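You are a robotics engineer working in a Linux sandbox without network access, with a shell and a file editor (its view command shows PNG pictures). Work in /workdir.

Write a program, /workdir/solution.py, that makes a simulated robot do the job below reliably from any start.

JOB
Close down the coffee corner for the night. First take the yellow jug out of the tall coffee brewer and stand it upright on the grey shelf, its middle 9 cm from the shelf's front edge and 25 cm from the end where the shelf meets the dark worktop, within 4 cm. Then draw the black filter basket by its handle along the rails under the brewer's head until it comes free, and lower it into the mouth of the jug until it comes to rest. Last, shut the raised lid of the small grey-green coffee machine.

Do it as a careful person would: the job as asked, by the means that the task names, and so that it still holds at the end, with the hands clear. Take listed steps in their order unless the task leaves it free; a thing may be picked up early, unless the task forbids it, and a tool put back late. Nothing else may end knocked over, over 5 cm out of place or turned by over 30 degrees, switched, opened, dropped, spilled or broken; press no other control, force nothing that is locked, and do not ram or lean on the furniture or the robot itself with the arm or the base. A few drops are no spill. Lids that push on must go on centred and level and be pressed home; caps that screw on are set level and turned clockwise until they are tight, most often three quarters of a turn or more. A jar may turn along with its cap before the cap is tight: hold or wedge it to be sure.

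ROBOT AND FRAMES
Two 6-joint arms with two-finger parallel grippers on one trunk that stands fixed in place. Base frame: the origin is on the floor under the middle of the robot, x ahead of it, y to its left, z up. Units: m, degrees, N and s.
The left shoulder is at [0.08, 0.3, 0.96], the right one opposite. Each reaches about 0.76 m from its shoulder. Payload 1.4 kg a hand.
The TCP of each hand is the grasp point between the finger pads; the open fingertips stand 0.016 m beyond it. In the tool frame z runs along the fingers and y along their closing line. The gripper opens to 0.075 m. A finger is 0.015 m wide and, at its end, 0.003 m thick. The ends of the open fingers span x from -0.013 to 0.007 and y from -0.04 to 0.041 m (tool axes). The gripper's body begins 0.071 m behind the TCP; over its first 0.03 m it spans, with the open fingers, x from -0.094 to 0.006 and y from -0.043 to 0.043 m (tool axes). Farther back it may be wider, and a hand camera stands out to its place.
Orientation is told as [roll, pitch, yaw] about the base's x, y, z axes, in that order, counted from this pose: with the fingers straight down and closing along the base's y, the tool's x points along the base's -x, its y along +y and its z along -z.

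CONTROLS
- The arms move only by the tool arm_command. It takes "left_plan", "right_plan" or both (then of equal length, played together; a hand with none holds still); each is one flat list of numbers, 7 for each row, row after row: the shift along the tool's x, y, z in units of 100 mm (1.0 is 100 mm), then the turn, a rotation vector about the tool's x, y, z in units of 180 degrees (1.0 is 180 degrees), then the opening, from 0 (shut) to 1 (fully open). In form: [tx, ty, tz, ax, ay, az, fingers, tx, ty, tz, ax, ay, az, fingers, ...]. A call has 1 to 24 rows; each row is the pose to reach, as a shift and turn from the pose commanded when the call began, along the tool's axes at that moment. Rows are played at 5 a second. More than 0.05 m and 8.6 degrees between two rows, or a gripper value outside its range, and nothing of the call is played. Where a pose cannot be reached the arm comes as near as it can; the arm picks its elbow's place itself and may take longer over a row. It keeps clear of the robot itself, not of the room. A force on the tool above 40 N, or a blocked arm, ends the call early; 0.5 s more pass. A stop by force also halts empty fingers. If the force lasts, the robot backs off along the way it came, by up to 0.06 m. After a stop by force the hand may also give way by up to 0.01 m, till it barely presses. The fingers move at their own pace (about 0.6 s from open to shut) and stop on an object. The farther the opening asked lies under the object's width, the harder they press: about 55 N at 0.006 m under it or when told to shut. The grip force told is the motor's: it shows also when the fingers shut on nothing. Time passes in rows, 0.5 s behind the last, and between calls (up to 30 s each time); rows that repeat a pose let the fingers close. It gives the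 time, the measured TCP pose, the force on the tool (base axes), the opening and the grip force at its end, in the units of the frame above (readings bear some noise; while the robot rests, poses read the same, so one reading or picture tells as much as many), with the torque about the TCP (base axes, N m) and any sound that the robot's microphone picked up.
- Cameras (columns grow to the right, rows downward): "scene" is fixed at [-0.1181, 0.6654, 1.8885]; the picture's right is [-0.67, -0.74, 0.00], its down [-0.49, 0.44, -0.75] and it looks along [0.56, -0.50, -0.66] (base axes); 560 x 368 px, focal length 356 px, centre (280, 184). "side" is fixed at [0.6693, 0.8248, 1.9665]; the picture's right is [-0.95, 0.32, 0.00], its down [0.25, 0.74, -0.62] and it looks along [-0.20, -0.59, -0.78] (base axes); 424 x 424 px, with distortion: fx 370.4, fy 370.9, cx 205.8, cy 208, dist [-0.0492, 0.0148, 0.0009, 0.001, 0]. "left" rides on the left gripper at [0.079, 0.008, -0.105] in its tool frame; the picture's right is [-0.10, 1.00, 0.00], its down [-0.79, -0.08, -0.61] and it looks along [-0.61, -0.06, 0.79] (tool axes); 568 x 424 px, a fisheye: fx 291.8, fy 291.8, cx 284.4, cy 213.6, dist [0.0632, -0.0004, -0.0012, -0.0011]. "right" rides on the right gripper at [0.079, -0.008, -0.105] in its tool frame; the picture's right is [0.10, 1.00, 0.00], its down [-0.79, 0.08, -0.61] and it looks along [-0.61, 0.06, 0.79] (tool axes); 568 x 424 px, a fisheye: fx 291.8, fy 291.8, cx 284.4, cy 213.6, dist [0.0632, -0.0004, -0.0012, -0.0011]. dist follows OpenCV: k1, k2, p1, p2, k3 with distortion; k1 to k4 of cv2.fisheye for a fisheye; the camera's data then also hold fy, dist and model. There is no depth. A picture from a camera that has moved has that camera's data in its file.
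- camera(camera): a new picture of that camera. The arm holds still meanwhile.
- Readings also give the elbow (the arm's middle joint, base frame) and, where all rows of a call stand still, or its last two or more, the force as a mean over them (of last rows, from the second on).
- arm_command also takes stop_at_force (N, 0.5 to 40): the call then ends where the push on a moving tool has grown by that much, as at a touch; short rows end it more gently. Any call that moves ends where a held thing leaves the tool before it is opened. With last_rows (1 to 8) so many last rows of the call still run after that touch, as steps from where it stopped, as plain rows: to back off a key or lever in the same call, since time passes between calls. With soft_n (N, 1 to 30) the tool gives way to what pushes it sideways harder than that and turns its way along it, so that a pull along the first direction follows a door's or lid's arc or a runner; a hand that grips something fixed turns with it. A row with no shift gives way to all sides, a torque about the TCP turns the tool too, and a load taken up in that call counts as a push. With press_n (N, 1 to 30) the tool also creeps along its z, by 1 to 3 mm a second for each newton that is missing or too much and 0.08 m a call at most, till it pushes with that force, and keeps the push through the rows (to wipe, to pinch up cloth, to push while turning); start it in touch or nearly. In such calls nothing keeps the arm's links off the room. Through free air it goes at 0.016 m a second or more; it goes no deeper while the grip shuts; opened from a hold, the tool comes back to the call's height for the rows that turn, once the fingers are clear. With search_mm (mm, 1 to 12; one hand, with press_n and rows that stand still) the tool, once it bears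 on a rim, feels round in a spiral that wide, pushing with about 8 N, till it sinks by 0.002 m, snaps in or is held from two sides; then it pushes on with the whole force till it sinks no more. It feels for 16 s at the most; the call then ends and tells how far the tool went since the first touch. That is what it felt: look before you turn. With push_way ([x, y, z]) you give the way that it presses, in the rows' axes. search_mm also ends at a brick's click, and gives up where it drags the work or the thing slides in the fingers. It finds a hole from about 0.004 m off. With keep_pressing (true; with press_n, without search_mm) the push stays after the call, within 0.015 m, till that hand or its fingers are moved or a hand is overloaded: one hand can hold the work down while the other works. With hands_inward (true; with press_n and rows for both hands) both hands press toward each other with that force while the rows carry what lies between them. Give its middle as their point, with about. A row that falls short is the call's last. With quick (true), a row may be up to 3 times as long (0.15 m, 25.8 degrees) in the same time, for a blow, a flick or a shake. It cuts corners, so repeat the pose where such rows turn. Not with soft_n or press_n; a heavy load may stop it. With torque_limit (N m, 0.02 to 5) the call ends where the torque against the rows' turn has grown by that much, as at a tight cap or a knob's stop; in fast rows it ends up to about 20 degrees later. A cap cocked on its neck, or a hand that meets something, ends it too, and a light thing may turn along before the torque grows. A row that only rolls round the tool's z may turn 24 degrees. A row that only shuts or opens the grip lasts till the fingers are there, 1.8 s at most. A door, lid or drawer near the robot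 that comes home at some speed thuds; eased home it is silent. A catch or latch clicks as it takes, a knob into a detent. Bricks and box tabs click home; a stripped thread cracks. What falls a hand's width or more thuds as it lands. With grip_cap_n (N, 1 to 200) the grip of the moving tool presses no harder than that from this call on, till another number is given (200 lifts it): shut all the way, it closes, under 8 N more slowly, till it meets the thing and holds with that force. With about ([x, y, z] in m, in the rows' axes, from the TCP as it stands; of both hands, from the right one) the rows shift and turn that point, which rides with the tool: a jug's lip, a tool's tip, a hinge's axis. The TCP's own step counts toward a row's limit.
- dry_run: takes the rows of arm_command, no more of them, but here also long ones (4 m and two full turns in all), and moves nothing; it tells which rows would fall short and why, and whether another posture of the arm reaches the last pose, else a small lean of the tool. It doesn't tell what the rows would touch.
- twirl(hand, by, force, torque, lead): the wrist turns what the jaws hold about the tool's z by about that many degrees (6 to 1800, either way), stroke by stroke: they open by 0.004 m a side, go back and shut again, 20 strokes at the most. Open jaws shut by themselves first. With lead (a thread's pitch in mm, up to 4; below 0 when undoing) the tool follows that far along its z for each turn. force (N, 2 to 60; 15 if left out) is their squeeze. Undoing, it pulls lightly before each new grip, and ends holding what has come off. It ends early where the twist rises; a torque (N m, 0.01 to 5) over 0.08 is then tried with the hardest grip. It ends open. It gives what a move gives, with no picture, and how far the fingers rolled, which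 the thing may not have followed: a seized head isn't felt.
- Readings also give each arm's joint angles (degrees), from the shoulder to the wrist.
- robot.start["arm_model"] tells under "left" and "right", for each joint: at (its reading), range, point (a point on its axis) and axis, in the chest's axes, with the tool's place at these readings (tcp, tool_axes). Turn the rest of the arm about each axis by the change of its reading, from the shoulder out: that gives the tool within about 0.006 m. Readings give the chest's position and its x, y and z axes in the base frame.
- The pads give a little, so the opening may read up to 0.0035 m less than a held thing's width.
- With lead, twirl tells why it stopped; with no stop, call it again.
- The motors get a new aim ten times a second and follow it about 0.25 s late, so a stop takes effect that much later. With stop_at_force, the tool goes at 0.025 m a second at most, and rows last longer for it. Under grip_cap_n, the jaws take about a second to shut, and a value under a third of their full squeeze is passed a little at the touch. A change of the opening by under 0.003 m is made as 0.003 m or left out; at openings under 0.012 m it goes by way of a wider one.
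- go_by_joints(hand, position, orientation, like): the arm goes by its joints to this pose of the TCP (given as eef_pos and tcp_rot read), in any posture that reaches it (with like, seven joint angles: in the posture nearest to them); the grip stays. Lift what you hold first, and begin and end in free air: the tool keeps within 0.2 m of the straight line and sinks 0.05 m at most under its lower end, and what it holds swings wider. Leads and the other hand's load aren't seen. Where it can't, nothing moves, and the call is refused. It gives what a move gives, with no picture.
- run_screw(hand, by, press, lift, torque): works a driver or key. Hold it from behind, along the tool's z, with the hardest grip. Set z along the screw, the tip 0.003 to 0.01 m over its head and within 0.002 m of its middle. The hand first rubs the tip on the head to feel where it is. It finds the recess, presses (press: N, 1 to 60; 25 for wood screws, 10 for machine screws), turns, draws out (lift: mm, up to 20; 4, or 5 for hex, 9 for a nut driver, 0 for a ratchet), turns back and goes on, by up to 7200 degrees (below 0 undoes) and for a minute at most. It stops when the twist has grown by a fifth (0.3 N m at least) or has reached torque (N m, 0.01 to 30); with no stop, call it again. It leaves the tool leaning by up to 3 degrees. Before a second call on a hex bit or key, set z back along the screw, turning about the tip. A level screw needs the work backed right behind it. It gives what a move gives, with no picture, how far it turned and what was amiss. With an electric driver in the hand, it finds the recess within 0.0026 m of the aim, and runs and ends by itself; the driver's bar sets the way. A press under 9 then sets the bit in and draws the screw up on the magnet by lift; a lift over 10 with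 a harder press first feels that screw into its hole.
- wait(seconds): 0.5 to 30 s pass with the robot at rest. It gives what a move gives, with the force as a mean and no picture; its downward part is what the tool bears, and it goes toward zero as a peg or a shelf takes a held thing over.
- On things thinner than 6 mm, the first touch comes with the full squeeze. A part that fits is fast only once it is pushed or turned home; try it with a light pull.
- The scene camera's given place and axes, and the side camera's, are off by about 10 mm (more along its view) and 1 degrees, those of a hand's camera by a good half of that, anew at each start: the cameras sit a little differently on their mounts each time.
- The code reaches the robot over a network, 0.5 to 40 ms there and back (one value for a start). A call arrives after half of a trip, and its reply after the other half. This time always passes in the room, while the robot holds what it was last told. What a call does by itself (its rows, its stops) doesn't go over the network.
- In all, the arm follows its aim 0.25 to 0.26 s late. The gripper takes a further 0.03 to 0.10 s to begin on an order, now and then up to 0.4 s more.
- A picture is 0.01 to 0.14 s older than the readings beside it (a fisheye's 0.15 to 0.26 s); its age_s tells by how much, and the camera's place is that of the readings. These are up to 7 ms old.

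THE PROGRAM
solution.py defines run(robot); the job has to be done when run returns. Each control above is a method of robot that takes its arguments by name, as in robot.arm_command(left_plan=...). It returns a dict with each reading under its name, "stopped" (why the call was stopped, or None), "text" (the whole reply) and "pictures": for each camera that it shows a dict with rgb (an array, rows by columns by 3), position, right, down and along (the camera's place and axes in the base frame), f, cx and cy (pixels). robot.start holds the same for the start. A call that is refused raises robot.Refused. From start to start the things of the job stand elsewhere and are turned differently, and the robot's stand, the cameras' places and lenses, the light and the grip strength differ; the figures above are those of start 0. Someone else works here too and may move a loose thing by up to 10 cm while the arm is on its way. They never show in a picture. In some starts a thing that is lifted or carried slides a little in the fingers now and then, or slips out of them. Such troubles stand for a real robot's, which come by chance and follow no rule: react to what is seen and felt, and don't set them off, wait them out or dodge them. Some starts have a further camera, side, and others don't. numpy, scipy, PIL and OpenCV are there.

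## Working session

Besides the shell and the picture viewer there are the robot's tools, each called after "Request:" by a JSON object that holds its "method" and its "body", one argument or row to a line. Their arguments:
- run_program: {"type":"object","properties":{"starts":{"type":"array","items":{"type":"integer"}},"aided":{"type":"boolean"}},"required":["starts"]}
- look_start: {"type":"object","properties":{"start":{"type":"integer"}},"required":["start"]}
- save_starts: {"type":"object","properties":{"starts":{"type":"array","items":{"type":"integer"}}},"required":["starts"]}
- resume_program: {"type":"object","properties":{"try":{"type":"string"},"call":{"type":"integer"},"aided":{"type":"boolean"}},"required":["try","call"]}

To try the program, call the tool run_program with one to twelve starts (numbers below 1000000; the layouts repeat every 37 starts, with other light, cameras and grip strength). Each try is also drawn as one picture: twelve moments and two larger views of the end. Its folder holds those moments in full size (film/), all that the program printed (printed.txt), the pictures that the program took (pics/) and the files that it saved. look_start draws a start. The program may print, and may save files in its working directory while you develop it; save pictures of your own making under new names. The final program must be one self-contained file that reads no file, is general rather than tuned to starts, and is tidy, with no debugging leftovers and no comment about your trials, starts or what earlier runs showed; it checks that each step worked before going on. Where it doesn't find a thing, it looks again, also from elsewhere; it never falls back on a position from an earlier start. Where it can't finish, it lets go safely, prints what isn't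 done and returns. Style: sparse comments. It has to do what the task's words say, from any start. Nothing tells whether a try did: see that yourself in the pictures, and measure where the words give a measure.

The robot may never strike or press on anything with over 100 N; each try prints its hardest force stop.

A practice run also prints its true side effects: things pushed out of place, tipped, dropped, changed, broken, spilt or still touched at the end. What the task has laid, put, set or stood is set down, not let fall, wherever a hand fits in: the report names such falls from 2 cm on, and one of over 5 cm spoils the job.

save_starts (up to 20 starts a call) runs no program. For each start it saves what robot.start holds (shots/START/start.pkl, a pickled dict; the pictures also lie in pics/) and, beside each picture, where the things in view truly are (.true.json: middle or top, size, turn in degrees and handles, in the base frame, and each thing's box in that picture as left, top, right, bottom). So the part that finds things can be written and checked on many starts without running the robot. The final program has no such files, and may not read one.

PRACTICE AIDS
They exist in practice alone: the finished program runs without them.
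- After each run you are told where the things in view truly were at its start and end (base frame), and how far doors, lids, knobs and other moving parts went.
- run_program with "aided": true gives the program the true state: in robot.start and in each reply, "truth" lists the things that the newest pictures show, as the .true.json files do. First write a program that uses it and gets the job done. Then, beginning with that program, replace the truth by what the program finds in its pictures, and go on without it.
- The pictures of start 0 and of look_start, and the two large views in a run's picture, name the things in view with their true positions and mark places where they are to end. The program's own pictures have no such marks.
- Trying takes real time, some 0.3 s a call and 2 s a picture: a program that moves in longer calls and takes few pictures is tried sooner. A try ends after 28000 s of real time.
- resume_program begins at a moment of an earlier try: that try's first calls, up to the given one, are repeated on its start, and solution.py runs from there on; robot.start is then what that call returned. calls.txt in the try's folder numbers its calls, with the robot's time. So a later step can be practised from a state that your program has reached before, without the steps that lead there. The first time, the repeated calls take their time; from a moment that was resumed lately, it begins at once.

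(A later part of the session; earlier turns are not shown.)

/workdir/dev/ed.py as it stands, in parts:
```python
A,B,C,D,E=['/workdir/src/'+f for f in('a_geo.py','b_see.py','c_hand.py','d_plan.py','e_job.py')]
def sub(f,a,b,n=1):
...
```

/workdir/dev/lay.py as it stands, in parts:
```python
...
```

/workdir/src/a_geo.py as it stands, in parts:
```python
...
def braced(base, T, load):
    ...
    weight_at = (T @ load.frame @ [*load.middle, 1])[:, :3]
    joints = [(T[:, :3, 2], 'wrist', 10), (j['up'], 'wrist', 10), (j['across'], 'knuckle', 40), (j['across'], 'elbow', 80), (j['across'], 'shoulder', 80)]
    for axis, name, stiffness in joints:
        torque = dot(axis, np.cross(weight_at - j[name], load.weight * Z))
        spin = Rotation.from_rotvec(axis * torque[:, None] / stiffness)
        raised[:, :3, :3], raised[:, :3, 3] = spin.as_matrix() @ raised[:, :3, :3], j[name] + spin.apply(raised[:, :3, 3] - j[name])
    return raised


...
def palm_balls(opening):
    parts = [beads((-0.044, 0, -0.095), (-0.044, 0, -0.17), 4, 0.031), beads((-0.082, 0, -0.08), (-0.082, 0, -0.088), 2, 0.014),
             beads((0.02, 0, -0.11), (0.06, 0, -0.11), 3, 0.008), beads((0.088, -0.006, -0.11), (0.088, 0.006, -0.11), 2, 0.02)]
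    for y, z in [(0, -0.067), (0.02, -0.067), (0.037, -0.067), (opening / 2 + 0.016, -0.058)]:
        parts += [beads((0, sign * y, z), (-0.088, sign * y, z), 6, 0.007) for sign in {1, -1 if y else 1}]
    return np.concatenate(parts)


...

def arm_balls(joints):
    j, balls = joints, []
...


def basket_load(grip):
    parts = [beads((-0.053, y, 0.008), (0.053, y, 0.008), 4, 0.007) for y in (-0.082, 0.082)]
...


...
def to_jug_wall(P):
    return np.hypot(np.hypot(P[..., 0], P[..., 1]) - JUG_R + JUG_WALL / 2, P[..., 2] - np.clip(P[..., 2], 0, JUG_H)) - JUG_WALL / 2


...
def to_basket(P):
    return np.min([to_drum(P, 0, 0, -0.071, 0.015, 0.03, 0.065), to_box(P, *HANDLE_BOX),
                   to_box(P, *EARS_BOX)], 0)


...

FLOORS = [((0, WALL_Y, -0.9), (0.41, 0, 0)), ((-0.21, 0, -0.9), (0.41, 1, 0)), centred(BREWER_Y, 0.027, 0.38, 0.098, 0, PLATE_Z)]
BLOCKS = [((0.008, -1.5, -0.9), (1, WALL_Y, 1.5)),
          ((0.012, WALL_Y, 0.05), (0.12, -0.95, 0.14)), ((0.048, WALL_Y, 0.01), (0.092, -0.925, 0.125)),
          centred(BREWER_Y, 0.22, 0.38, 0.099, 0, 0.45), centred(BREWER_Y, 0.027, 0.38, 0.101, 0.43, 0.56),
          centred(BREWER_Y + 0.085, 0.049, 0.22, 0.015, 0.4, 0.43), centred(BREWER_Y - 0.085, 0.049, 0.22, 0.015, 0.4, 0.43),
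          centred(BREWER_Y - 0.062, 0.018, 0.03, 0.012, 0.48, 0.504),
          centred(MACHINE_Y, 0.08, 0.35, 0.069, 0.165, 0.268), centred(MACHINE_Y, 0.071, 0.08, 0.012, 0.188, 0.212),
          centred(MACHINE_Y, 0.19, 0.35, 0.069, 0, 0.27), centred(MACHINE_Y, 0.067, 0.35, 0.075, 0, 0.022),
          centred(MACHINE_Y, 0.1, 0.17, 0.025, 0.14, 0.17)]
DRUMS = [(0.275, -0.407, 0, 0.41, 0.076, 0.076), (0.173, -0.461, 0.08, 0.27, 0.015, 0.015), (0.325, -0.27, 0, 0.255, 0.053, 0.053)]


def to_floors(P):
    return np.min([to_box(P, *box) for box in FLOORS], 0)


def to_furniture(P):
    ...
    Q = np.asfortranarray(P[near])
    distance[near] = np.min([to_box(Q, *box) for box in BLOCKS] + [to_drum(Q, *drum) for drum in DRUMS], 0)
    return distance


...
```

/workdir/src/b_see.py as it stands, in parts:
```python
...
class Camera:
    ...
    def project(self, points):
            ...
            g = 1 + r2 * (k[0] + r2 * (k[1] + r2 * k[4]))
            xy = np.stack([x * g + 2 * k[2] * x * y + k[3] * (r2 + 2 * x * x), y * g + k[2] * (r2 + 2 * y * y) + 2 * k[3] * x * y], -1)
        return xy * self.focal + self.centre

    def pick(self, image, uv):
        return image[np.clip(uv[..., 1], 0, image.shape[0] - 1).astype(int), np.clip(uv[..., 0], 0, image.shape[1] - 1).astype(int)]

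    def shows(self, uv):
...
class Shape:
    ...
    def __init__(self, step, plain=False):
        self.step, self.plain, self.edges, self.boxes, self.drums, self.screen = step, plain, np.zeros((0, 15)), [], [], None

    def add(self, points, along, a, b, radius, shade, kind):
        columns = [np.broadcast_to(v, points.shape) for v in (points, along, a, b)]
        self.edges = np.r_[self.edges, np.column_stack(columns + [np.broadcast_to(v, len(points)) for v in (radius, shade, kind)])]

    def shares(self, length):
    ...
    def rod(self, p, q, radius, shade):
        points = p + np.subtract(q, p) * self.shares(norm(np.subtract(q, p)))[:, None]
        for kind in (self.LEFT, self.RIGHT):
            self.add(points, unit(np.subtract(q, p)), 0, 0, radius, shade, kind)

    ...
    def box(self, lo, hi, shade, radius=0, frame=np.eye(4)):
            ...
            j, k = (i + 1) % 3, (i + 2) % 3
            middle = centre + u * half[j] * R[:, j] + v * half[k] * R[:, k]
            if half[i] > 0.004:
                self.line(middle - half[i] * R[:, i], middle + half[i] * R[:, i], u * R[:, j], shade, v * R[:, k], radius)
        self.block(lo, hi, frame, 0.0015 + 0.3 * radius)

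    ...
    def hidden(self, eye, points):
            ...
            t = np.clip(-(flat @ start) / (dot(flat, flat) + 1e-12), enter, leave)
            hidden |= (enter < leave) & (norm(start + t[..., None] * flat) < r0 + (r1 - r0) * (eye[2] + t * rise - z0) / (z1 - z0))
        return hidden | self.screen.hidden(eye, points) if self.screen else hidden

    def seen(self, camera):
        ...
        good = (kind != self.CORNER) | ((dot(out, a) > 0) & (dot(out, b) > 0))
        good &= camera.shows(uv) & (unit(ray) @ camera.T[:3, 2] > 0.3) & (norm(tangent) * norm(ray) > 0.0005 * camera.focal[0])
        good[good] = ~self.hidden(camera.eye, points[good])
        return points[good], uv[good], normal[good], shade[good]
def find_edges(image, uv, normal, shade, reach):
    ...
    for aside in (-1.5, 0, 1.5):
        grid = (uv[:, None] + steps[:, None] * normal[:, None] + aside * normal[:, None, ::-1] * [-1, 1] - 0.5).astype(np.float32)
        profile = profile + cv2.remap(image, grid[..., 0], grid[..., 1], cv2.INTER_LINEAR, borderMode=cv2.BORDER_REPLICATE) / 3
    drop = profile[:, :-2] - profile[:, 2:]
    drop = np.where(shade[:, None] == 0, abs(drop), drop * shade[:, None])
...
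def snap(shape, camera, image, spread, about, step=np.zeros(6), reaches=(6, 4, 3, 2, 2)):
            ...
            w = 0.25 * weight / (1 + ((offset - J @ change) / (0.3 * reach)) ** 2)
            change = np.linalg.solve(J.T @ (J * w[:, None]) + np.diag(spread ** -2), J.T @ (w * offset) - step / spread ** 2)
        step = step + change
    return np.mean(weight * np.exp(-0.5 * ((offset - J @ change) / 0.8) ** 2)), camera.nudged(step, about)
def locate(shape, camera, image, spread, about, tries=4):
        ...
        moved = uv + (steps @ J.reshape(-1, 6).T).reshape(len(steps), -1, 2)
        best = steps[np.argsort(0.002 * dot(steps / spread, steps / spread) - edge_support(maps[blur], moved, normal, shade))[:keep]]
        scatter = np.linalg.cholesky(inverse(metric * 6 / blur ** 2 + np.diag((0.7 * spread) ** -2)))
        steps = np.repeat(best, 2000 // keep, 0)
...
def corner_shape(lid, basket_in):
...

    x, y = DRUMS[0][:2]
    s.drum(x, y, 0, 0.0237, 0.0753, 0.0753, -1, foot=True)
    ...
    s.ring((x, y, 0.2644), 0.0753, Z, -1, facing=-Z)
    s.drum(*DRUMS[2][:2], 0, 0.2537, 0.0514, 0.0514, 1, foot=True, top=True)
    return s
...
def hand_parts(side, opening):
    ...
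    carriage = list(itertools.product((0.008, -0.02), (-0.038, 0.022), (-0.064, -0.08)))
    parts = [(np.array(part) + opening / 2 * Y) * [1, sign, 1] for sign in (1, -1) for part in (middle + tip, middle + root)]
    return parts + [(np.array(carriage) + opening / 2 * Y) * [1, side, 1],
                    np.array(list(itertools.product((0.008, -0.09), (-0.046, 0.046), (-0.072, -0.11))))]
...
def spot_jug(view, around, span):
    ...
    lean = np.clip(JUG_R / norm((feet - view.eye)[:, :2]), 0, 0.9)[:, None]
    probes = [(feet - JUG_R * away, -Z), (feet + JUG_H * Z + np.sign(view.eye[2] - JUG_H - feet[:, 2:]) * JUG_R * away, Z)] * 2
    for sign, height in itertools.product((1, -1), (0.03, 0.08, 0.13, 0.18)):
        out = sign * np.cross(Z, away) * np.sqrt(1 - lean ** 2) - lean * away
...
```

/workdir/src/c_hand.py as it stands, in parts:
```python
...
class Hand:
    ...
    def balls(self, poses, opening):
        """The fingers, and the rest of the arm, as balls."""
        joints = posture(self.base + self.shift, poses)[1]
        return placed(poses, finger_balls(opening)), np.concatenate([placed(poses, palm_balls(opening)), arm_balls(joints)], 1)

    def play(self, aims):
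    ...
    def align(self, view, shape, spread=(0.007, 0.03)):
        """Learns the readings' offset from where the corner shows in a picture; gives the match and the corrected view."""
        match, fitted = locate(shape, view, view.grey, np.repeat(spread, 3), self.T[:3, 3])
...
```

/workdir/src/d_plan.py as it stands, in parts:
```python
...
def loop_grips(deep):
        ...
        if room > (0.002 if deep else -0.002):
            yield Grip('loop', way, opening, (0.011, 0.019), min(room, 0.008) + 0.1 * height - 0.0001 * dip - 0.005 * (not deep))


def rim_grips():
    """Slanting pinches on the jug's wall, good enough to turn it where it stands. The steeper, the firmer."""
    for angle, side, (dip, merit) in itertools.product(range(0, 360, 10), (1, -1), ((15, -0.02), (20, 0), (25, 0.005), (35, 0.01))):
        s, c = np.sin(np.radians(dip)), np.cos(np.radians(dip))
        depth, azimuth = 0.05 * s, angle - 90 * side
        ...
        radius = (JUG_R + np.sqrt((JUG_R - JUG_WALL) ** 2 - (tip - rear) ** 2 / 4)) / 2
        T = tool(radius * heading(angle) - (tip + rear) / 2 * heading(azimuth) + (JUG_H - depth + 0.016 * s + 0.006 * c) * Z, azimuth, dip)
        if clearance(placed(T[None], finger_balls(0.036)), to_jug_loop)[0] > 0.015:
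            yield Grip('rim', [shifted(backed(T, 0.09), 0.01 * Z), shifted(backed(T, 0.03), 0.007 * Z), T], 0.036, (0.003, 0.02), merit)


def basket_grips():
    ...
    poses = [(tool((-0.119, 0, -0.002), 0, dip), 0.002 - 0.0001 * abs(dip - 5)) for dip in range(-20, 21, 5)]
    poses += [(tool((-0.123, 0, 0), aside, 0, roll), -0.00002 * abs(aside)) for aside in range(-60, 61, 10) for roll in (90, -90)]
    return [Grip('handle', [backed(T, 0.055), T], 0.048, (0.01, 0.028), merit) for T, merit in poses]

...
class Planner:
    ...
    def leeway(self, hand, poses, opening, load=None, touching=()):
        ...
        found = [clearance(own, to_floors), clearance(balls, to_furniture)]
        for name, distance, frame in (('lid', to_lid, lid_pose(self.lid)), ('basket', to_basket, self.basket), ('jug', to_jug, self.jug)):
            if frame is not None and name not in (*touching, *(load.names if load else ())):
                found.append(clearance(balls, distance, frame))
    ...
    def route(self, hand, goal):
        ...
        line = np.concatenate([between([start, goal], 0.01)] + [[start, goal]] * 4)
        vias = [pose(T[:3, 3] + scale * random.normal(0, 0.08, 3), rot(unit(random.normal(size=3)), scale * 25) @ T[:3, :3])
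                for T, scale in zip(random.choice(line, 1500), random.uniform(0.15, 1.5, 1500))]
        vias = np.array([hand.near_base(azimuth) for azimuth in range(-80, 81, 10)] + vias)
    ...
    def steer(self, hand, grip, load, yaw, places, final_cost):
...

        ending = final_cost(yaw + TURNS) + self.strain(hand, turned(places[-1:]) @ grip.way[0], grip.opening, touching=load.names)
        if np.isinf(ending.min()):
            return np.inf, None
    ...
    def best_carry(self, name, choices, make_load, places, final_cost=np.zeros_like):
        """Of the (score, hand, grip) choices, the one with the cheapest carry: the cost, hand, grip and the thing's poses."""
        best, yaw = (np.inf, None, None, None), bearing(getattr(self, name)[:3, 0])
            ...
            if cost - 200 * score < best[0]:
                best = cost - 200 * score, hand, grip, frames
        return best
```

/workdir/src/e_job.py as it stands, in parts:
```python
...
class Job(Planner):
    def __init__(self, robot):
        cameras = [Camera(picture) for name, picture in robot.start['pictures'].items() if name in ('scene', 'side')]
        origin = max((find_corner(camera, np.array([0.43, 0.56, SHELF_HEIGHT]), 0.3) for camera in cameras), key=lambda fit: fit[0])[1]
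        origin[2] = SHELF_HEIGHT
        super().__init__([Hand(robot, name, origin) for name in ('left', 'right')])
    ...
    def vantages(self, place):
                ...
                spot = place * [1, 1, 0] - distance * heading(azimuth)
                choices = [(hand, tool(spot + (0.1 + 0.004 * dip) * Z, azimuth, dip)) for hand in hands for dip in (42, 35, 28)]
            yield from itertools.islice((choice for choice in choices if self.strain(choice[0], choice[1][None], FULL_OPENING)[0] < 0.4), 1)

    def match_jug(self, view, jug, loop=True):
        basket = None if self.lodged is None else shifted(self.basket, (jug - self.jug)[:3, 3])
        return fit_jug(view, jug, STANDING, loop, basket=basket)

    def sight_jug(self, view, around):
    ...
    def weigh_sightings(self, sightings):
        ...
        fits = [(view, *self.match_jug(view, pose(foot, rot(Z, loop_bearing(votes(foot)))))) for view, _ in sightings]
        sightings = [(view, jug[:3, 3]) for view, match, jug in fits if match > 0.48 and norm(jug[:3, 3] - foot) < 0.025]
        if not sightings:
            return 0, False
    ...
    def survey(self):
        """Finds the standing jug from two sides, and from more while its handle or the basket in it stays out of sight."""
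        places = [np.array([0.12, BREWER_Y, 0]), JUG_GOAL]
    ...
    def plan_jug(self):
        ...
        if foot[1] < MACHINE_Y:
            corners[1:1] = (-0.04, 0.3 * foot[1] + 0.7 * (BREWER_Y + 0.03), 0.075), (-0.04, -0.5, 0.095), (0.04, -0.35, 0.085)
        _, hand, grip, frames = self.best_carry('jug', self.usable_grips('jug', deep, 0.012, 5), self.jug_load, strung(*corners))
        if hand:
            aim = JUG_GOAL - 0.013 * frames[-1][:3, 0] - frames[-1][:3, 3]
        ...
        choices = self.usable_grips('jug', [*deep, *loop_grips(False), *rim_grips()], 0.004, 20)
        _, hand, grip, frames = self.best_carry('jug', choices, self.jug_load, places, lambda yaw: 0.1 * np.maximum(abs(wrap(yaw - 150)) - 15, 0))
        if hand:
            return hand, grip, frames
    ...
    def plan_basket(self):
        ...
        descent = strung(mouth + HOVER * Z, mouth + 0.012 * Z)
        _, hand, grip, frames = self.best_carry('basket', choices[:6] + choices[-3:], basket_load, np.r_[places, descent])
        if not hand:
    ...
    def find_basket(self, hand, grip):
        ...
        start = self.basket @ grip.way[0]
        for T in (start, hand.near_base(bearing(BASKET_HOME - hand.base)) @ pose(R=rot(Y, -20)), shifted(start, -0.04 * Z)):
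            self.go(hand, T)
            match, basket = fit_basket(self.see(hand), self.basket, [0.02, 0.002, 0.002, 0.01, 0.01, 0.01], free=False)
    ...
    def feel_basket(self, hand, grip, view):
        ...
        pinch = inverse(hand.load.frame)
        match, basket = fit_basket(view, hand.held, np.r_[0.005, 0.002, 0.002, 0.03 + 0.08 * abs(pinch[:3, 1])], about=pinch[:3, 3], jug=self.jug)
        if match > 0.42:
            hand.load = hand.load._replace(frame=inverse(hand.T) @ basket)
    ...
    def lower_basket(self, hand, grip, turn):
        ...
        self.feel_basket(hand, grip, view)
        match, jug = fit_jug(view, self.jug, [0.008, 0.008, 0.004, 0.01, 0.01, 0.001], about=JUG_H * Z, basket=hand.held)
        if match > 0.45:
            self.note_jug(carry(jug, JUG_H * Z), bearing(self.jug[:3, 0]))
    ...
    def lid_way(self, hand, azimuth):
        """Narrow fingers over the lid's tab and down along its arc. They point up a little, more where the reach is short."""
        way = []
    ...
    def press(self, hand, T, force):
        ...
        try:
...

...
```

```bash
cd /workdir; rm -rf dev/src_old; cp -r src dev/src_old; cd dev; python - <<'EOF'
from ed import *
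# a_geo
sub(A,'''    joints = [(T[:, :3, 2], 'wrist', 10), (j['up'], 'wrist', 10), (j['across'], 'knuckle', 40), (j['across'], 'elbow', 80), (j['across'], 'shoulder', 80)]
''','''    joints = [(T[:, :3, 2], 'wrist', 10), (j['up'], 'wrist', 10), (j['across'], 'knuckle', 40),
              (j['across'], 'elbow', 80), (j['across'], 'shoulder', 80)]
''')
sub(A,'''        raised[:, :3, :3], raised[:, :3, 3] = spin.as_matrix() @ raised[:, :3, :3], j[name] + spin.apply(raised[:, :3, 3] - j[name])
''','''        raised[:, :3, :3] = spin.as_matrix() @ raised[:, :3, :3]
        raised[:, :3, 3] = j[name] + spin.apply(raised[:, :3, 3] - j[name])
''')
sub(A,'''4, 0.031), beads((-0.082, 0, -0.08), (-0.082, 0, -0.088), 2, 0.014),
             beads((0.02, 0, -0.11), (0.06, 0, -0.11), 3, 0.008), beads(''','''4, 0.031),
             beads((-0.082, 0, -0.08), (-0.082, 0, -0.088), 2, 0.014),
             beads((0.02, 0, -0.11), (0.06, 0, -0.11), 3, 0.008),
             beads(''')
cut(A,'def arm_balls(joints):','def basket_load','''def arm_balls(j):
    links = ('shoulder', 'elbow', 5, 0.045), ('elbow', 'knuckle', 8, 0.04), ('knuckle', 'wrist', 3, 0.034)
    balls = [(j[a] + k / count * (j[b] - j[a]), radius) for a, b, count, radius in links for k in range(count)]
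    balls.append((j['wrist'] + 0.062 * j['up'], 0.036))
    for angle in np.arange(10) * np.pi / 5:
        out = np.cos(angle) * j['link'] + np.sin(angle) * j['across']
        balls.append((j['wrist'] + 0.089 * j['up'] + 0.028 * out, 0.008))
    return np.stack([np.c_[centre, np.full(len(centre), radius)] for centre, radius in balls], 1)


''')
sub(A,'''    return np.hypot(np.hypot(P[..., 0], P[..., 1]) - JUG_R + JUG_WALL / 2, P[..., 2] - np.clip(P[..., 2], 0, JUG_H)) - JUG_WALL / 2
''','''    side = np.hypot(P[..., 0], P[..., 1]) - JUG_R + JUG_WALL / 2
    return np.hypot(side, P[..., 2] - np.clip(P[..., 2], 0, JUG_H)) - JUG_WALL / 2
''')
sub(A,'''to_box(P, *HANDLE_BOX),
                   to_box(P, *EARS_BOX)], 0)''','''to_box(P, *HANDLE_BOX), to_box(P, *EARS_BOX)], 0)''')
cut(A,'FLOORS = [','def to_floors','''FLOORS = [((0, WALL_Y, -0.9), (0.41, 0, 0)), ((-0.21, 0, -0.9), (0.41, 1, 0)),
          centred(BREWER_Y, 0.027, 0.38, 0.098, 0, PLATE_Z)]
WALL_AND_PLUG = [((0.008, -1.5, -0.9), (1, WALL_Y, 1.5)), ((0.012, WALL_Y, 0.05), (0.12, -0.95, 0.14)),
                 ((0.048, WALL_Y, 0.01), (0.092, -0.925, 0.125))]
BREWER = [centred(BREWER_Y, 0.22, 0.38, 0.099, 0, 0.45), centred(BREWER_Y, 0.027, 0.38, 0.101, 0.43, 0.56),
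          *(centred(BREWER_Y + rail, 0.049, 0.22, 0.015, 0.4, 0.43) for rail in (0.085, -0.085)),
          centred(BREWER_Y - 0.062, 0.018, 0.03, 0.012, 0.48, 0.504)]
MACHINE = [centred(MACHINE_Y, 0.08, 0.35, 0.069, 0.165, 0.268), centred(MACHINE_Y, 0.071, 0.08, 0.012, 0.188, 0.212),
           centred(MACHINE_Y, 0.19, 0.35, 0.069, 0, 0.27), centred(MACHINE_Y, 0.067, 0.35, 0.075, 0, 0.022),
           centred(MACHINE_Y, 0.1, 0.17, 0.025, 0.14, 0.17)]
AIRPOT, AIRPOT_HANDLE = (0.275, -0.407, 0, 0.41, 0.076, 0.076), (0.173, -0.461, 0.08, 0.27, 0.015, 0.015)
KITCHEN_ROLL = 0.325, -0.27, 0, 0.255, 0.053, 0.053


''')
sub(A,'''[to_box(Q, *box) for box in BLOCKS] + [to_drum(Q, *drum) for drum in DRUMS], 0)''','''[to_box(Q, *box) for box in WALL_AND_PLUG + BREWER + MACHINE]
                            + [to_drum(Q, *drum) for drum in (AIRPOT, AIRPOT_HANDLE, KITCHEN_ROLL)], 0)''')
# b_see
sub(B,'DRUMS[0][:2]','AIRPOT[:2]');sub(B,'DRUMS[2][:2]','KITCHEN_ROLL[:2]')
sub(B,'''(r2 + 2 * x * x), y * g''','''(r2 + 2 * x * x),
                           y * g''')
sub(B,'''        return image[np.clip(uv[..., 1], 0, image.shape[0] - 1).astype(int), np.clip(uv[..., 0], 0, image.shape[1] - 1).astype(int)]
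''','''        rows, columns = (np.clip(uv[..., 1 - k], 0, image.shape[k] - 1).astype(int) for k in (0, 1))
        return image[rows, columns]
''')
sub(B,'''        self.step, self.plain, self.edges, self.boxes, self.drums, self.screen = step, plain, np.zeros((0, 15)), [], [], None
''','''        self.step, self.plain = step, plain
        self.edges, self.boxes, self.drums, self.screen = np.zeros((0, 15)), [], [], None
''')
sub(B,'''        self.edges = np.r_[self.edges, np.column_stack(columns + [np.broadcast_to(v, len(points)) for v in (radius, shade, kind)])]
''','''        columns += [np.broadcast_to(v, len(points)) for v in (radius, shade, kind)]
        self.edges = np.r_[self.edges, np.column_stack(columns)]
''')
sub(B,'''            middle = centre + u * half[j] * R[:, j] + v * half[k] * R[:, k]
            if half[i] > 0.004:
                self.line(middle - half[i] * R[:, i], middle + half[i] * R[:, i], u * R[:, j], shade, v * R[:, k], radius)
''','''            middle, along = centre + u * half[j] * R[:, j] + v * half[k] * R[:, k], half[i] * R[:, i]
            if half[i] > 0.004:
                self.line(middle - along, middle + along, u * R[:, j], shade, v * R[:, k], radius)
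''')
sub(B,'''        for kind in (self.LEFT, self.RIGHT):
            self.add([x, y, z0] + (z1 - z0) * share[:, None] * Z, Z, (r1''','''        axis = [x, y, z0] + (z1 - z0) * share[:, None] * Z
        for kind in (self.LEFT, self.RIGHT):
            self.add(axis, Z, (r1''')
sub(B,'''            hidden |= (enter < leave) & (norm(start + t[..., None] * flat) < r0 + (r1 - r0) * (eye[2] + t * rise - z0) / (z1 - z0))
''','''            radius = r0 + (r1 - r0) * (eye[2] + t * rise - z0) / (z1 - z0)
            hidden |= (enter < leave) & (norm(start + t[..., None] * flat) < radius)
''')
sub(B,'''> 0.3) & (norm(tangent) * norm(ray) > 0.0005 * camera.focal[0])
''','''> 0.3)
        good &= norm(tangent) * norm(ray) > 0.0005 * camera.focal[0]
''')
sub(B,'''        grid = (uv[:, None] + steps[:, None] * normal[:, None] + aside * normal[:, None, ::-1] * [-1, 1] - 0.5).astype(np.float32)
        profile = profile + cv2.remap(image, grid[..., 0], grid[..., 1], cv2.INTER_LINEAR, borderMode=cv2.BORDER_REPLICATE) / 3
''','''        grid = uv[:, None] + steps[:, None] * normal[:, None] + aside * normal[:, None, ::-1] * [-1, 1] - 0.5
        u, v = np.moveaxis(grid.astype(np.float32), -1, 0)
        profile = profile + cv2.remap(image, u, v, cv2.INTER_LINEAR, borderMode=cv2.BORDER_REPLICATE) / 3
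''')
sub(B,'''            change = np.linalg.solve(J.T @ (J * w[:, None]) + np.diag(spread ** -2), J.T @ (w * offset) - step / spread ** 2)
''','''            stiffness = J.T @ (J * w[:, None]) + np.diag(spread ** -2)
            change = np.linalg.solve(stiffness, J.T @ (w * offset) - step / spread ** 2)
''')
sub(B,'''        best = steps[np.argsort(0.002 * dot(steps / spread, steps / spread) - edge_support(maps[blur], moved, normal, shade))[:keep]]
''','''        cost = 0.002 * dot(steps / spread, steps / spread) - edge_support(maps[blur], moved, normal, shade)
        best = steps[np.argsort(cost)[:keep]]
''')
sub(B,'''[1, sign, 1] for sign in (1, -1) for part in (middle''','''[1, sign, 1]
             for sign in (1, -1) for part in (middle''')
sub(B,'''    probes = [(feet - JUG_R * away, -Z), (feet + JUG_H * Z + np.sign(view.eye[2] - JUG_H - feet[:, 2:]) * JUG_R * away, Z)] * 2
''','''    rim = feet + JUG_H * Z + np.sign(view.eye[2] - JUG_H - feet[:, 2:]) * JUG_R * away
    probes = [(feet - JUG_R * away, -Z), (rim, Z)] * 2
''')
# c_hand
sub(C,'''        joints = posture(self.base + self.shift, poses)[1]
        return placed(poses, finger_balls(opening)), np.concatenate([placed(poses, palm_balls(opening)), arm_balls(joints)], 1)
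''','''        arm = arm_balls(posture(self.base + self.shift, poses)[1])
        return placed(poses, finger_balls(opening)), np.concatenate([placed(poses, palm_balls(opening)), arm], 1)
''')
sub(C,'''from where the corner shows in a picture; gives the match and the corrected view.''','''from where the corner shows; gives the match and the corrected view.''')
# d_plan
sub(D,'''            yield Grip('loop', way, opening, (0.011, 0.019), min(room, 0.008) + 0.1 * height - 0.0001 * dip - 0.005 * (not deep))
''','''            merit = min(room, 0.008) + 0.1 * height - 0.0001 * dip - 0.005 * (not deep)
            yield Grip('loop', way, opening, (0.011, 0.019), merit)
''')
sub(D,'''    for angle, side, (dip, merit) in itertools.product(range(0, 360, 10), (1, -1), ((15, -0.02), (20, 0), (25, 0.005), (35, 0.01))):
''','''    merits = {15: -0.02, 20: 0, 25: 0.005, 35: 0.01}
    for angle, side, dip in itertools.product(range(0, 360, 10), (1, -1), merits):
''')
sub(D,'''        T = tool(radius * heading(angle) - (tip + rear) / 2 * heading(azimuth) + (JUG_H - depth + 0.016 * s + 0.006 * c) * Z, azimuth, dip)
''','''        height = JUG_H - depth + 0.016 * s + 0.006 * c
        T = tool(radius * heading(angle) - (tip + rear) / 2 * heading(azimuth) + height * Z, azimuth, dip)
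''')
sub(D,'''            yield Grip('rim', [shifted(backed(T, 0.09), 0.01 * Z), shifted(backed(T, 0.03), 0.007 * Z), T], 0.036, (0.003, 0.02), merit)
''','''            way = [shifted(backed(T, 0.09), 0.01 * Z), shifted(backed(T, 0.03), 0.007 * Z), T]
            yield Grip('rim', way, 0.036, (0.003, 0.02), merits[dip])
''')
sub(D,'''-0.00002 * abs(aside)) for aside''','''-0.00002 * abs(aside))
              for aside''')
sub(D,'''        for name, distance, frame in (('lid', to_lid, lid_pose(self.lid)), ('basket', to_basket, self.basket), ('jug', to_jug, self.jug)):
''','''        things = ('lid', to_lid, lid_pose(self.lid)), ('basket', to_basket, self.basket), ('jug', to_jug, self.jug)
        for name, distance, frame in things:
''')
sub(D,'''random.normal(0, 0.08, 3), rot(unit''','''random.normal(0, 0.08, 3),
                     rot(unit''')
sub(D,'''        ending = final_cost(yaw + TURNS) + self.strain(hand, turned(places[-1:]) @ grip.way[0], grip.opening, touching=load.names)
''','''        retreats = turned(places[-1:]) @ grip.way[0]
        ending = final_cost(yaw + TURNS) + self.strain(hand, retreats, grip.opening, touching=load.names)
''')
sub(D,'''the one with the cheapest carry: the cost, hand, grip and the thing's poses.''','''the one with the cheapest carry: hand, grip and the thing's poses.''')
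sub(D,'''                best = cost - 200 * score, hand, grip, frames
        return best''','''                best = cost - 200 * score, hand, grip, frames
        return best[1:]''')
# e_job
sub(E,'''        origin = max((find_corner(camera, np.array([0.43, 0.56, SHELF_HEIGHT]), 0.3) for camera in cameras), key=lambda fit: fit[0])[1]
''','''        fits = [find_corner(camera, np.array([0.43, 0.56, SHELF_HEIGHT]), 0.3) for camera in cameras]
        _, origin = max(fits, key=lambda fit: fit[0])
''')
sub(E,'''azimuth, dip)) for hand in hands for dip in (42, 35, 28)]
            yield from itertools.islice((choice for choice in choices if self.strain(choice[0], choice[1][None], FULL_OPENING)[0] < 0.4), 1)
''','''azimuth, dip))
                           for hand in hands for dip in (42, 35, 28)]
            for hand, T in choices:
                if self.strain(hand, T[None], FULL_OPENING)[0] < 0.4:
                    yield hand, T
                    break
''')
sub(E,'''        sightings = [(view, jug[:3, 3]) for view, match, jug in fits if match''','''        sightings = [(view, jug[:3, 3]) for view, match, jug in fits
                     if match''')
sub(E,'''from two sides, and from more while its handle or the basket in it stays out of sight.''','''from two sides, and from more while its handle or the basket in it is hidden.''')
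sub(E,'''            corners[1:1] = (-0.04, 0.3 * foot[1] + 0.7 * (BREWER_Y + 0.03), 0.075), (-0.04, -0.5, 0.095), (0.04, -0.35, 0.085)
        _, hand, grip, frames = self.best_carry('jug', self.usable_grips('jug', deep, 0.012, 5), self.jug_load, strung(*corners))
''','''            in_front = -0.04, 0.3 * foot[1] + 0.7 * (BREWER_Y + 0.03), 0.075
            corners[1:1] = in_front, (-0.04, -0.5, 0.095), (0.04, -0.35, 0.085)
        choices = self.usable_grips('jug', deep, 0.012, 5)
        hand, grip, frames = self.best_carry('jug', choices, self.jug_load, strung(*corners))
''')
sub(E,'''        _, hand, grip, frames = self.best_carry('jug', choices, self.jug_load, places, lambda yaw:''','''        hand, grip, frames = self.best_carry('jug', choices, self.jug_load, places,
                                             lambda yaw:''')
sub(E,'''        _, hand, grip, frames = self.best_carry('basket',''','''        hand, grip, frames = self.best_carry('basket',''')
sub(E,'''        for T in (start, hand.near_base(bearing(BASKET_HOME - hand.base)) @ pose(R=rot(Y, -20)), shifted(start, -0.04 * Z)):
''','''        afar = hand.near_base(bearing(BASKET_HOME - hand.base)) @ pose(R=rot(Y, -20))
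        for T in (start, afar, shifted(start, -0.04 * Z)):
''')
sub(E,'''        match, basket = fit_basket(view, hand.held, np.r_[0.005, 0.002, 0.002, 0.03 + 0.08 * abs(pinch[:3, 1])], about=pinch[:3, 3], jug=self.jug)
''','''        spread = np.r_[0.005, 0.002, 0.002, 0.03 + 0.08 * abs(pinch[:3, 1])]
        match, basket = fit_basket(view, hand.held, spread, about=pinch[:3, 3], jug=self.jug)
''')
sub(E,'''        match, jug = fit_jug(view, self.jug, [0.008, 0.008, 0.004, 0.01, 0.01, 0.001], about=JUG_H * Z, basket=hand.held)
''','''        spread = [0.008, 0.008, 0.004, 0.01, 0.01, 0.001]
        match, jug = fit_jug(view, self.jug, spread, about=JUG_H * Z, basket=hand.held)
''')
sub(E,'''and down along its arc. They point up a little, more where the reach is short.''','''and down its arc. They point up a little, more where the reach is short.''')
sub(E,'''            poses = np.array([tool(edge, azimuth, dip) @ pose((-0.007, 0, 0.02 - angle / 3000)) for dip in range(-6, -36, -1)])
''','''            overlap = pose((-0.007, 0, 0.02 - angle / 3000))
            poses = np.array([tool(edge, azimuth, dip) @ overlap for dip in range(-6, -36, -1)])
''')
sub(E,'''        try:
            hand.play(np.concatenate([hand.commands(T[None], Load((), np.eye(4), None, (0, 0, -0.02), -force * share)) for share in shares]))
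''','''        pushes = [Load((), np.eye(4), None, (0, 0, -0.02), -force * share) for share in shares]
        try:
            hand.play(np.concatenate([hand.commands(T[None], push) for push in pushes]))
''')
EOF
cd ..; grep -n '.\{121,\}' src/[a-e]_*.py | cut -c5-; cat dev/t7.py; grep -n 'DRUMS\|BLOCKS\|best_carry' src/*.py dev/hook.py dev/dbg.py dev/t4.py
```

```text
from st2 import *
import e_job
from e_job import *
from multiprocessing import Pool
def one(a):
    s,(o,J,yaw)=a
    P=Job.__new__(Job);Planner.__init__(P,[fake('left',o),fake('right',o)]);P.busy=P.lodged=None;out=[];P.jug=J
    try:
        while P.jug_error()>.02 and len(out)<6:
            h,g,fr=P.plan_jug();T=P.jug@np.array(g.way)
            c=P.leeway(h,between([T[0],*T],.02),g.opening,touching=('jug',))[1].min()
            L=P.jug_load(g.way[-1]);r,gp=P.leeway(h,np.array(fr)@g.way[-1],.02,L)
            out.append('%s%s%d(%.0f,%.0f,%.0f)'%(h.name[0],g.part[0],wrap(bearing(g.way[-1][:3,2])-180) if g.part=='loop' else 0,1000*c,1000*gp.min(),r.min()))
            P.jug=fr[-1].copy();P.jug[2,3]=ground(P.jug[:3,3])
    except Setback as e: out.append('!!')
    return '%d:'%s+'+'.join(out)
print('  '.join(Pool(2).map(one,list(enumerate(layouts())))))
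src/d_plan.py:164:    def best_carry(self, name, choices, make_load, places, final_cost=np.zeros_like):
src/e_job.py:218:        hand, grip, frames = self.best_carry('jug', choices, self.jug_load, strung(*corners))
src/e_job.py:226:        hand, grip, frames = self.best_carry('jug', choices, self.jug_load, places,
src/e_job.py:290:        hand, grip, frames = self.best_carry('basket', choices[:6] + choices[-3:], basket_load, np.r_[places, descent])
```

```bash
cd /workdir; cat > dev/final.py <<'EOF'
import re,sys
src=sys.argv[1] if len(sys.argv)>1 else '/workdir/src';out=sys.argv[2] if len(sys.argv)>2 else '/workdir/solution.py'
parts=[]
for f,title in (('a_geo',None),('b_see','Seeing'),('c_hand','Moving'),('d_plan','Planning'),('e_job','The job')):
    s=re.sub(r'^from [a-e]_[a-z]* import \*\n','',open(f'{src}/{f}.py').read(),flags=re.M).strip('\n')
    parts.append(s if title is None else f'# {title}\n\n'+s)
open(out,'w').write('\n\n\n'.join(parts)+'\n')
EOF
python dev/final.py dev/src_old /tmp/old_sol.py; python dev/final.py src /tmp/new_sol.py; cat > dev/t10.py <<'EOF'
import sys,pickle,glob,numpy as np
sys.path.insert(0,'/tmp');import old_sol,new_sol
def loadv(M,f):
    d=pickle.load(open(f,'rb'));T=d['T']
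    pic=dict(rgb=d['rgb'],f=d['focal'][0],fy=d['focal'][1],cx=d['centre'][0],cy=d['centre'][1],model='fisheye',dist=d['dist'],position=T[:3,3],right=T[:3,0],down=T[:3,1],along=T[:3,2])
    v=M.Camera(pic,T);v.blind=np.unpackbits(d['blind'])[:v.blind.size].reshape(v.blind.shape);return v,d
class R:
    Refused=KeyError
    def __init__(s,n): s.start=pickle.load(open(f'/workdir/shots/{n}/start.pkl','rb'))
def probe(M):
    out=[]
    for n,yaw in ((0,-77),(4,0),(18,59),(21,150)):
        j=M.Job(R(n));out+=[j.hands[0].origin,j.hands[0].mount,j.hands[1].mount]
        j.note_jug(np.array([.11,-.79,0]),yaw)
        out+=[T for h,T in j.vantages(j.jug[:3,3])]
        h,g,fr=j.plan_jug();out+=[np.array(fr),np.array(g.way),g.merit]
        out+=j.route(h,j.jug@g.way[0])
        j.note_jug(M.JUG_GOAL,100);h,g,fr,t=j.plan_basket();out+=[np.array(fr),t,j.lid_way(h,10),h.commands(np.array(fr)@g.way[-1],M.basket_load(g.way[-1]))]
    for f in sorted(glob.glob('/workdir/runs/035_start152/v*_al_*.pkl'))[:8]:
        v,d=loadv(M,f);m,c=M.locate(M.corner_shape(60,True),v,v.grey,[.007]*3+[.03]*3,d['hand'][:3,3]);out+=[m,c.T,M.spot_jug(v,np.array([.12,-.8,0]),.2),M.fit_lid(v,60)[1]]
    for f in sorted(glob.glob('/workdir/runs/035_start152/v*_jug.pkl'))[:8]:
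        v,d=loadv(M,f);out+=M.fit_jug(v,d['prior'],d['spread'],True,d['about']);out.append(M.loop_votes(v,d['prior'][:3,3],M.corner_shape(60,False)))
    return out
a,b=probe(old_sol),probe(new_sol);print(len(a),len(b),max(np.abs(np.array(x)-np.array(y)).max() for x,y in zip(a,b)))
EOF
ls shots | tr '\n' ' '; time python dev/t10.py
```

```text
0 1 10 11 12 13 14 15 16 17 18 19 2 20 21 22 23 24 25 26 27 28 29 3 30 31 32 33 34 35 36 4 5 6 7 8 9 Traceback (most recent call last):
  File "/workdir/dev/t10.py", line 24, in <module>
    a,b=probe(old_sol),probe(new_sol);print(len(a),len(b),max(np.abs(np.array(x)-np.array(y)).max() for x,y in zip(a,b)))
        ~~~~~^^^^^^^^^
  File "/workdir/dev/t10.py", line 18, in probe
    j.note_jug(M.JUG_GOAL,100);h,g,fr,t=j.plan_basket();out+=[np.array(fr),t,j.lid_way(h,10),h.commands(np.array(fr)@g.way[-1],M.basket_load(g.way[-1]))]
                                        ~~~~~~~~~~~~~^^
  File "/tmp/old_sol.py", line 1340, in plan_basket
    raise Setback('no hand can carry the basket')
old_sol.Setback: no hand can carry the basket

real	0m13.662s
user	0m17.612s
sys	0m0.580s
```

```bash
cd /workdir/dev; cat st2.py | head -40; cat > t11.py <<'EOF'
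from st2 import *
from e_job import *
from multiprocessing import Pool
def one(a):
    (dx,dy),(sl,sr)=a;o=np.array([.44+dx,.67+dy,.9])
    P=Job.__new__(Job);Planner.__init__(P,[fake('left',o),fake('right',o)]);P.busy=P.lodged=None;out=[]
    P.hands[0].shift=np.array(sl);P.hands[1].shift=np.array(sr)
    for yaw,e in ((100,(0,0)),(100,(.005,-.013)),(100,(.015,.005)),(-100,(.0,.013)),(-135,(.02,.02)),(150,(.025,-.01)),(150,(-.005,-.01))):
        P.note_jug(JUG_GOAL+[*e,0],yaw)
        try:
            h,g,fr,t=P.plan_basket();out.append('%s%4d'%(h.name[0],bearing(t[:,0])))
        except Setback: out.append('  !! ')
    return f'{dx:5} {dy:5} {sl} {sr} '+' '.join(out)
stands=[(0,0),(0,-.05),(0,-.1),(0,-.15),(-.05,-.15),(0,-.2)]
shifts=[((0,0,0),(0,0,0)),((-.015,.02,-.01),(-.015,.02,-.01)),((.015,-.02,.01),(.015,-.02,.01)),((-.015,-.02,.01),(-.015,-.02,.01)),((.015,.02,-.01),(.015,.02,-.01))]
print('\n'.join(Pool(2).map(one,list(itertools.product(stands,shifts)),1)))
EOF
time OMP_NUM_THREADS=1 python t11.py
```

```text
from lay import *
from d_plan import *
import time
np.set_printoptions(precision=3,suppress=True)
def fake(name,o):
    h=Hand.__new__(Hand);h.name=name;h.origin=o;h.side=1 if name=='left' else -1;h.base=np.array([.06,.3*h.side,.96])-o;h.shift=np.zeros(3);h.turn=np.eye(3);h.load=None;h.opening=h.grip=.075
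    h.reading=tool(h.base+.27*heading(35*h.side)+.17*Z,35*h.side,55);return h
LG,RG,BG=list(loop_grips(True)),list(rim_grips())+list(loop_grips(False)),basket_grips()
GOAL=np.array([.09,-.25,0]);TT=np.array([.09,BREWER_Y+.01,PLATE_Z])
def desc(p,J):
    c,h,g,fr=p;T=J@g.way[-1];return f"{h.name} {'rim' if len(g.way)==3 else 'loop'} az {bearing(T[:3,2]):.0f} dip {-np.degrees(np.arcsin(T[2,2])):.0f} -> yaw {bearing(fr[-1][:3,0]):.0f} c {c:.1f}"
if __name__=='__main__':
  print(len(LG),len(RG))
  LL=layouts();rng=np.random.default_rng(1)
  while len(LL)<37+60:
    yaw=round(rng.uniform(-180,180));J=pose((rng.uniform(.06,.155),BREWER_Y+rng.uniform(-.06,.06),.028),rot(Z,yaw))
    if clearance(placed(J[None],jug_load(np.eye(4)).balls),to_furniture)[0]>.002: LL.append((LL[rng.integers(37)][0],J,yaw))
  for s,(o,J,yaw) in enumerate(LL):
    if len(sys.argv)>1 and str(s) not in sys.argv: continue
    P=Planner([fake('left',o),fake('right',o)]);P.jug=J;t=time.time();print(s,o[:2]-[.44,.67],J[:2,3]-[0,BREWER_Y],yaw,end=': ')
    for it in range(5):
        up=P.jug[:3,3]+.015*Z
        p=P.best_carry('jug',P.usable_grips('jug',LG,.012,5),jug_load,strung(up,(-.04,up[1]*.3+.7*(BREWER_Y+.03),.06),(-.04,-.5,.06),GOAL+.04*Z,GOAL+.01*Z))
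        if p[1]: print('CARRY',desc(p,P.jug),end=' ');break
        up=P.jug[:3,3]+.006*Z;OUT=np.array([.045,BREWER_Y+.005,.034]);REST=np.array([.07,BREWER_Y+.005,.034])
        p=P.best_carry('jug',P.usable_grips('jug',LG+RG,.004,20),jug_load,np.r_[strung(up,OUT,step=.02),[OUT]*9,[REST]*2],lambda y:.1*np.maximum(abs(wrap(y-150))-15,0))
        if not p[1]: print('NONE',end=' ');break
        print(desc(p,P.jug),end=' | ');P.jug=shifted(p[3][-1],-.006*Z)
    print(round(time.time()-t,1))
    0     0 (0, 0, 0) (0, 0, 0) l   0 l  29 l   0 l   0 l   0 l  29 l  29
    0     0 (-0.015, 0.02, -0.01) (-0.015, 0.02, -0.01) l  29 l  29 l  29 l  29 l  29 l  29 l  29
    0     0 (0.015, -0.02, 0.01) (0.015, -0.02, 0.01) l  36 l  36 l  36 l  36 l  36 l  -9 l  40
    0     0 (-0.015, -0.02, 0.01) (-0.015, -0.02, 0.01) l   0 l  -9 l   0 l   0 l   0 l   0 l  -9
    0     0 (0.015, 0.02, -0.01) (0.015, 0.02, -0.01) l  29 l  29 l  29 l  70 l  36 l  29 l  29
    0 -0.05 (0, 0, 0) (0, 0, 0) l  59 l  59 l  29 l  70 l  29 l  29 l  56
    0 -0.05 (-0.015, 0.02, -0.01) (-0.015, 0.02, -0.01) r  49 r  49 r  49 r  49   !!  r  49 r  49
    0 -0.05 (0.015, -0.02, 0.01) (0.015, -0.02, 0.01) l  66 l  70 l  70 l  70 l  29 l  66 l  70
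    0 -0.05 (-0.015, -0.02, 0.01) (-0.015, -0.02, 0.01) l  29 l  59 l  29 l  29 l  29 l  29 l  70
    0 -0.05 (0.015, 0.02, -0.01) (0.015, 0.02, -0.01) r  29 r  49 l  56 l  56 l  29 r  29 r  49
    0  -0.1 (0, 0, 0) (0, 0, 0) r  49 r  40 r  49 r  49 r  49 r  49 r  40
    0  -0.1 (-0.015, 0.02, -0.01) (-0.015, 0.02, -0.01) r  49 r  40 r  49 r  40 r  49 r  40 r  40
    0  -0.1 (0.015, -0.02, 0.01) (0.015, -0.02, 0.01) r  49 r  49 l  70 l  70 l  66 l  56 r  49
    0  -0.1 (-0.015, -0.02, 0.01) (-0.015, -0.02, 0.01) r  49 r  49 r  49 r  49 l  19 r  49 r  49
    0  -0.1 (0.015, 0.02, -0.01) (0.015, 0.02, -0.01) r  49 r  49 r  49 r  49 r  40 r  40 r  49
    0 -0.15 (0, 0, 0) (0, 0, 0) r  40 r  29 r  40 r  40 r  40 r  40 r  29
    0 -0.15 (-0.015, 0.02, -0.01) (-0.015, 0.02, -0.01) r  40 r  29 r  40 r  40 r  40 r  40 r  29
    0 -0.15 (0.015, -0.02, 0.01) (0.015, -0.02, 0.01) r  40 r  40 r  40 r  40 r  49 r  40 r  29
    0 -0.15 (-0.015, -0.02, 0.01) (-0.015, -0.02, 0.01) r  49 r  40 r  40 r  40 r  49 r  49 r  40
    0 -0.15 (0.015, 0.02, -0.01) (0.015, 0.02, -0.01) r  29 r  29 r  40 r  40 r  40 r  29 r  29
-0.05 -0.15 (0, 0, 0) (0, 0, 0) r  29 r  49 r  29 r  29 r  40 r  29 r  49
-0.05 -0.15 (-0.015, 0.02, -0.01) (-0.015, 0.02, -0.01) r  40 r  29 r  40 r  40 r  49 r  40 r  29
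-0.05 -0.15 (0.015, -0.02, 0.01) (0.015, -0.02, 0.01)   !!    !!    !!    !!    !!    !!    !! 
-0.05 -0.15 (-0.015, -0.02, 0.01) (-0.015, -0.02, 0.01) r  49 r  40 r  40 r  40 r  49 r  49 r  40
-0.05 -0.15 (0.015, 0.02, -0.01) (0.015, 0.02, -0.01)   !!    !!    !!    !!    !!    !!    !! 
    0  -0.2 (0, 0, 0) (0, 0, 0) r  29 r  29 r  29 r  29 r  29 r  29 r  29
    0  -0.2 (-0.015, 0.02, -0.01) (-0.015, 0.02, -0.01) r  19 r  19 r  29 r  29 r  29 r  19 r  19
    0  -0.2 (0.015, -0.02, 0.01) (0.015, -0.02, 0.01) r  19 r  19 r  29 r  29 r  29 r  19 r  19
    0  -0.2 (-0.015, -0.02, 0.01) (-0.015, -0.02, 0.01) r  29 r  29 r  29 r  29 r  40 r  29 r  19
    0  -0.2 (0.015, 0.02, -0.01) (0.015, 0.02, -0.01) r  29 r  29 r  29 r  29 r  29 r  29 r  29
real	0m40.809s
user	1m15.526s
sys	0m3.714s
```

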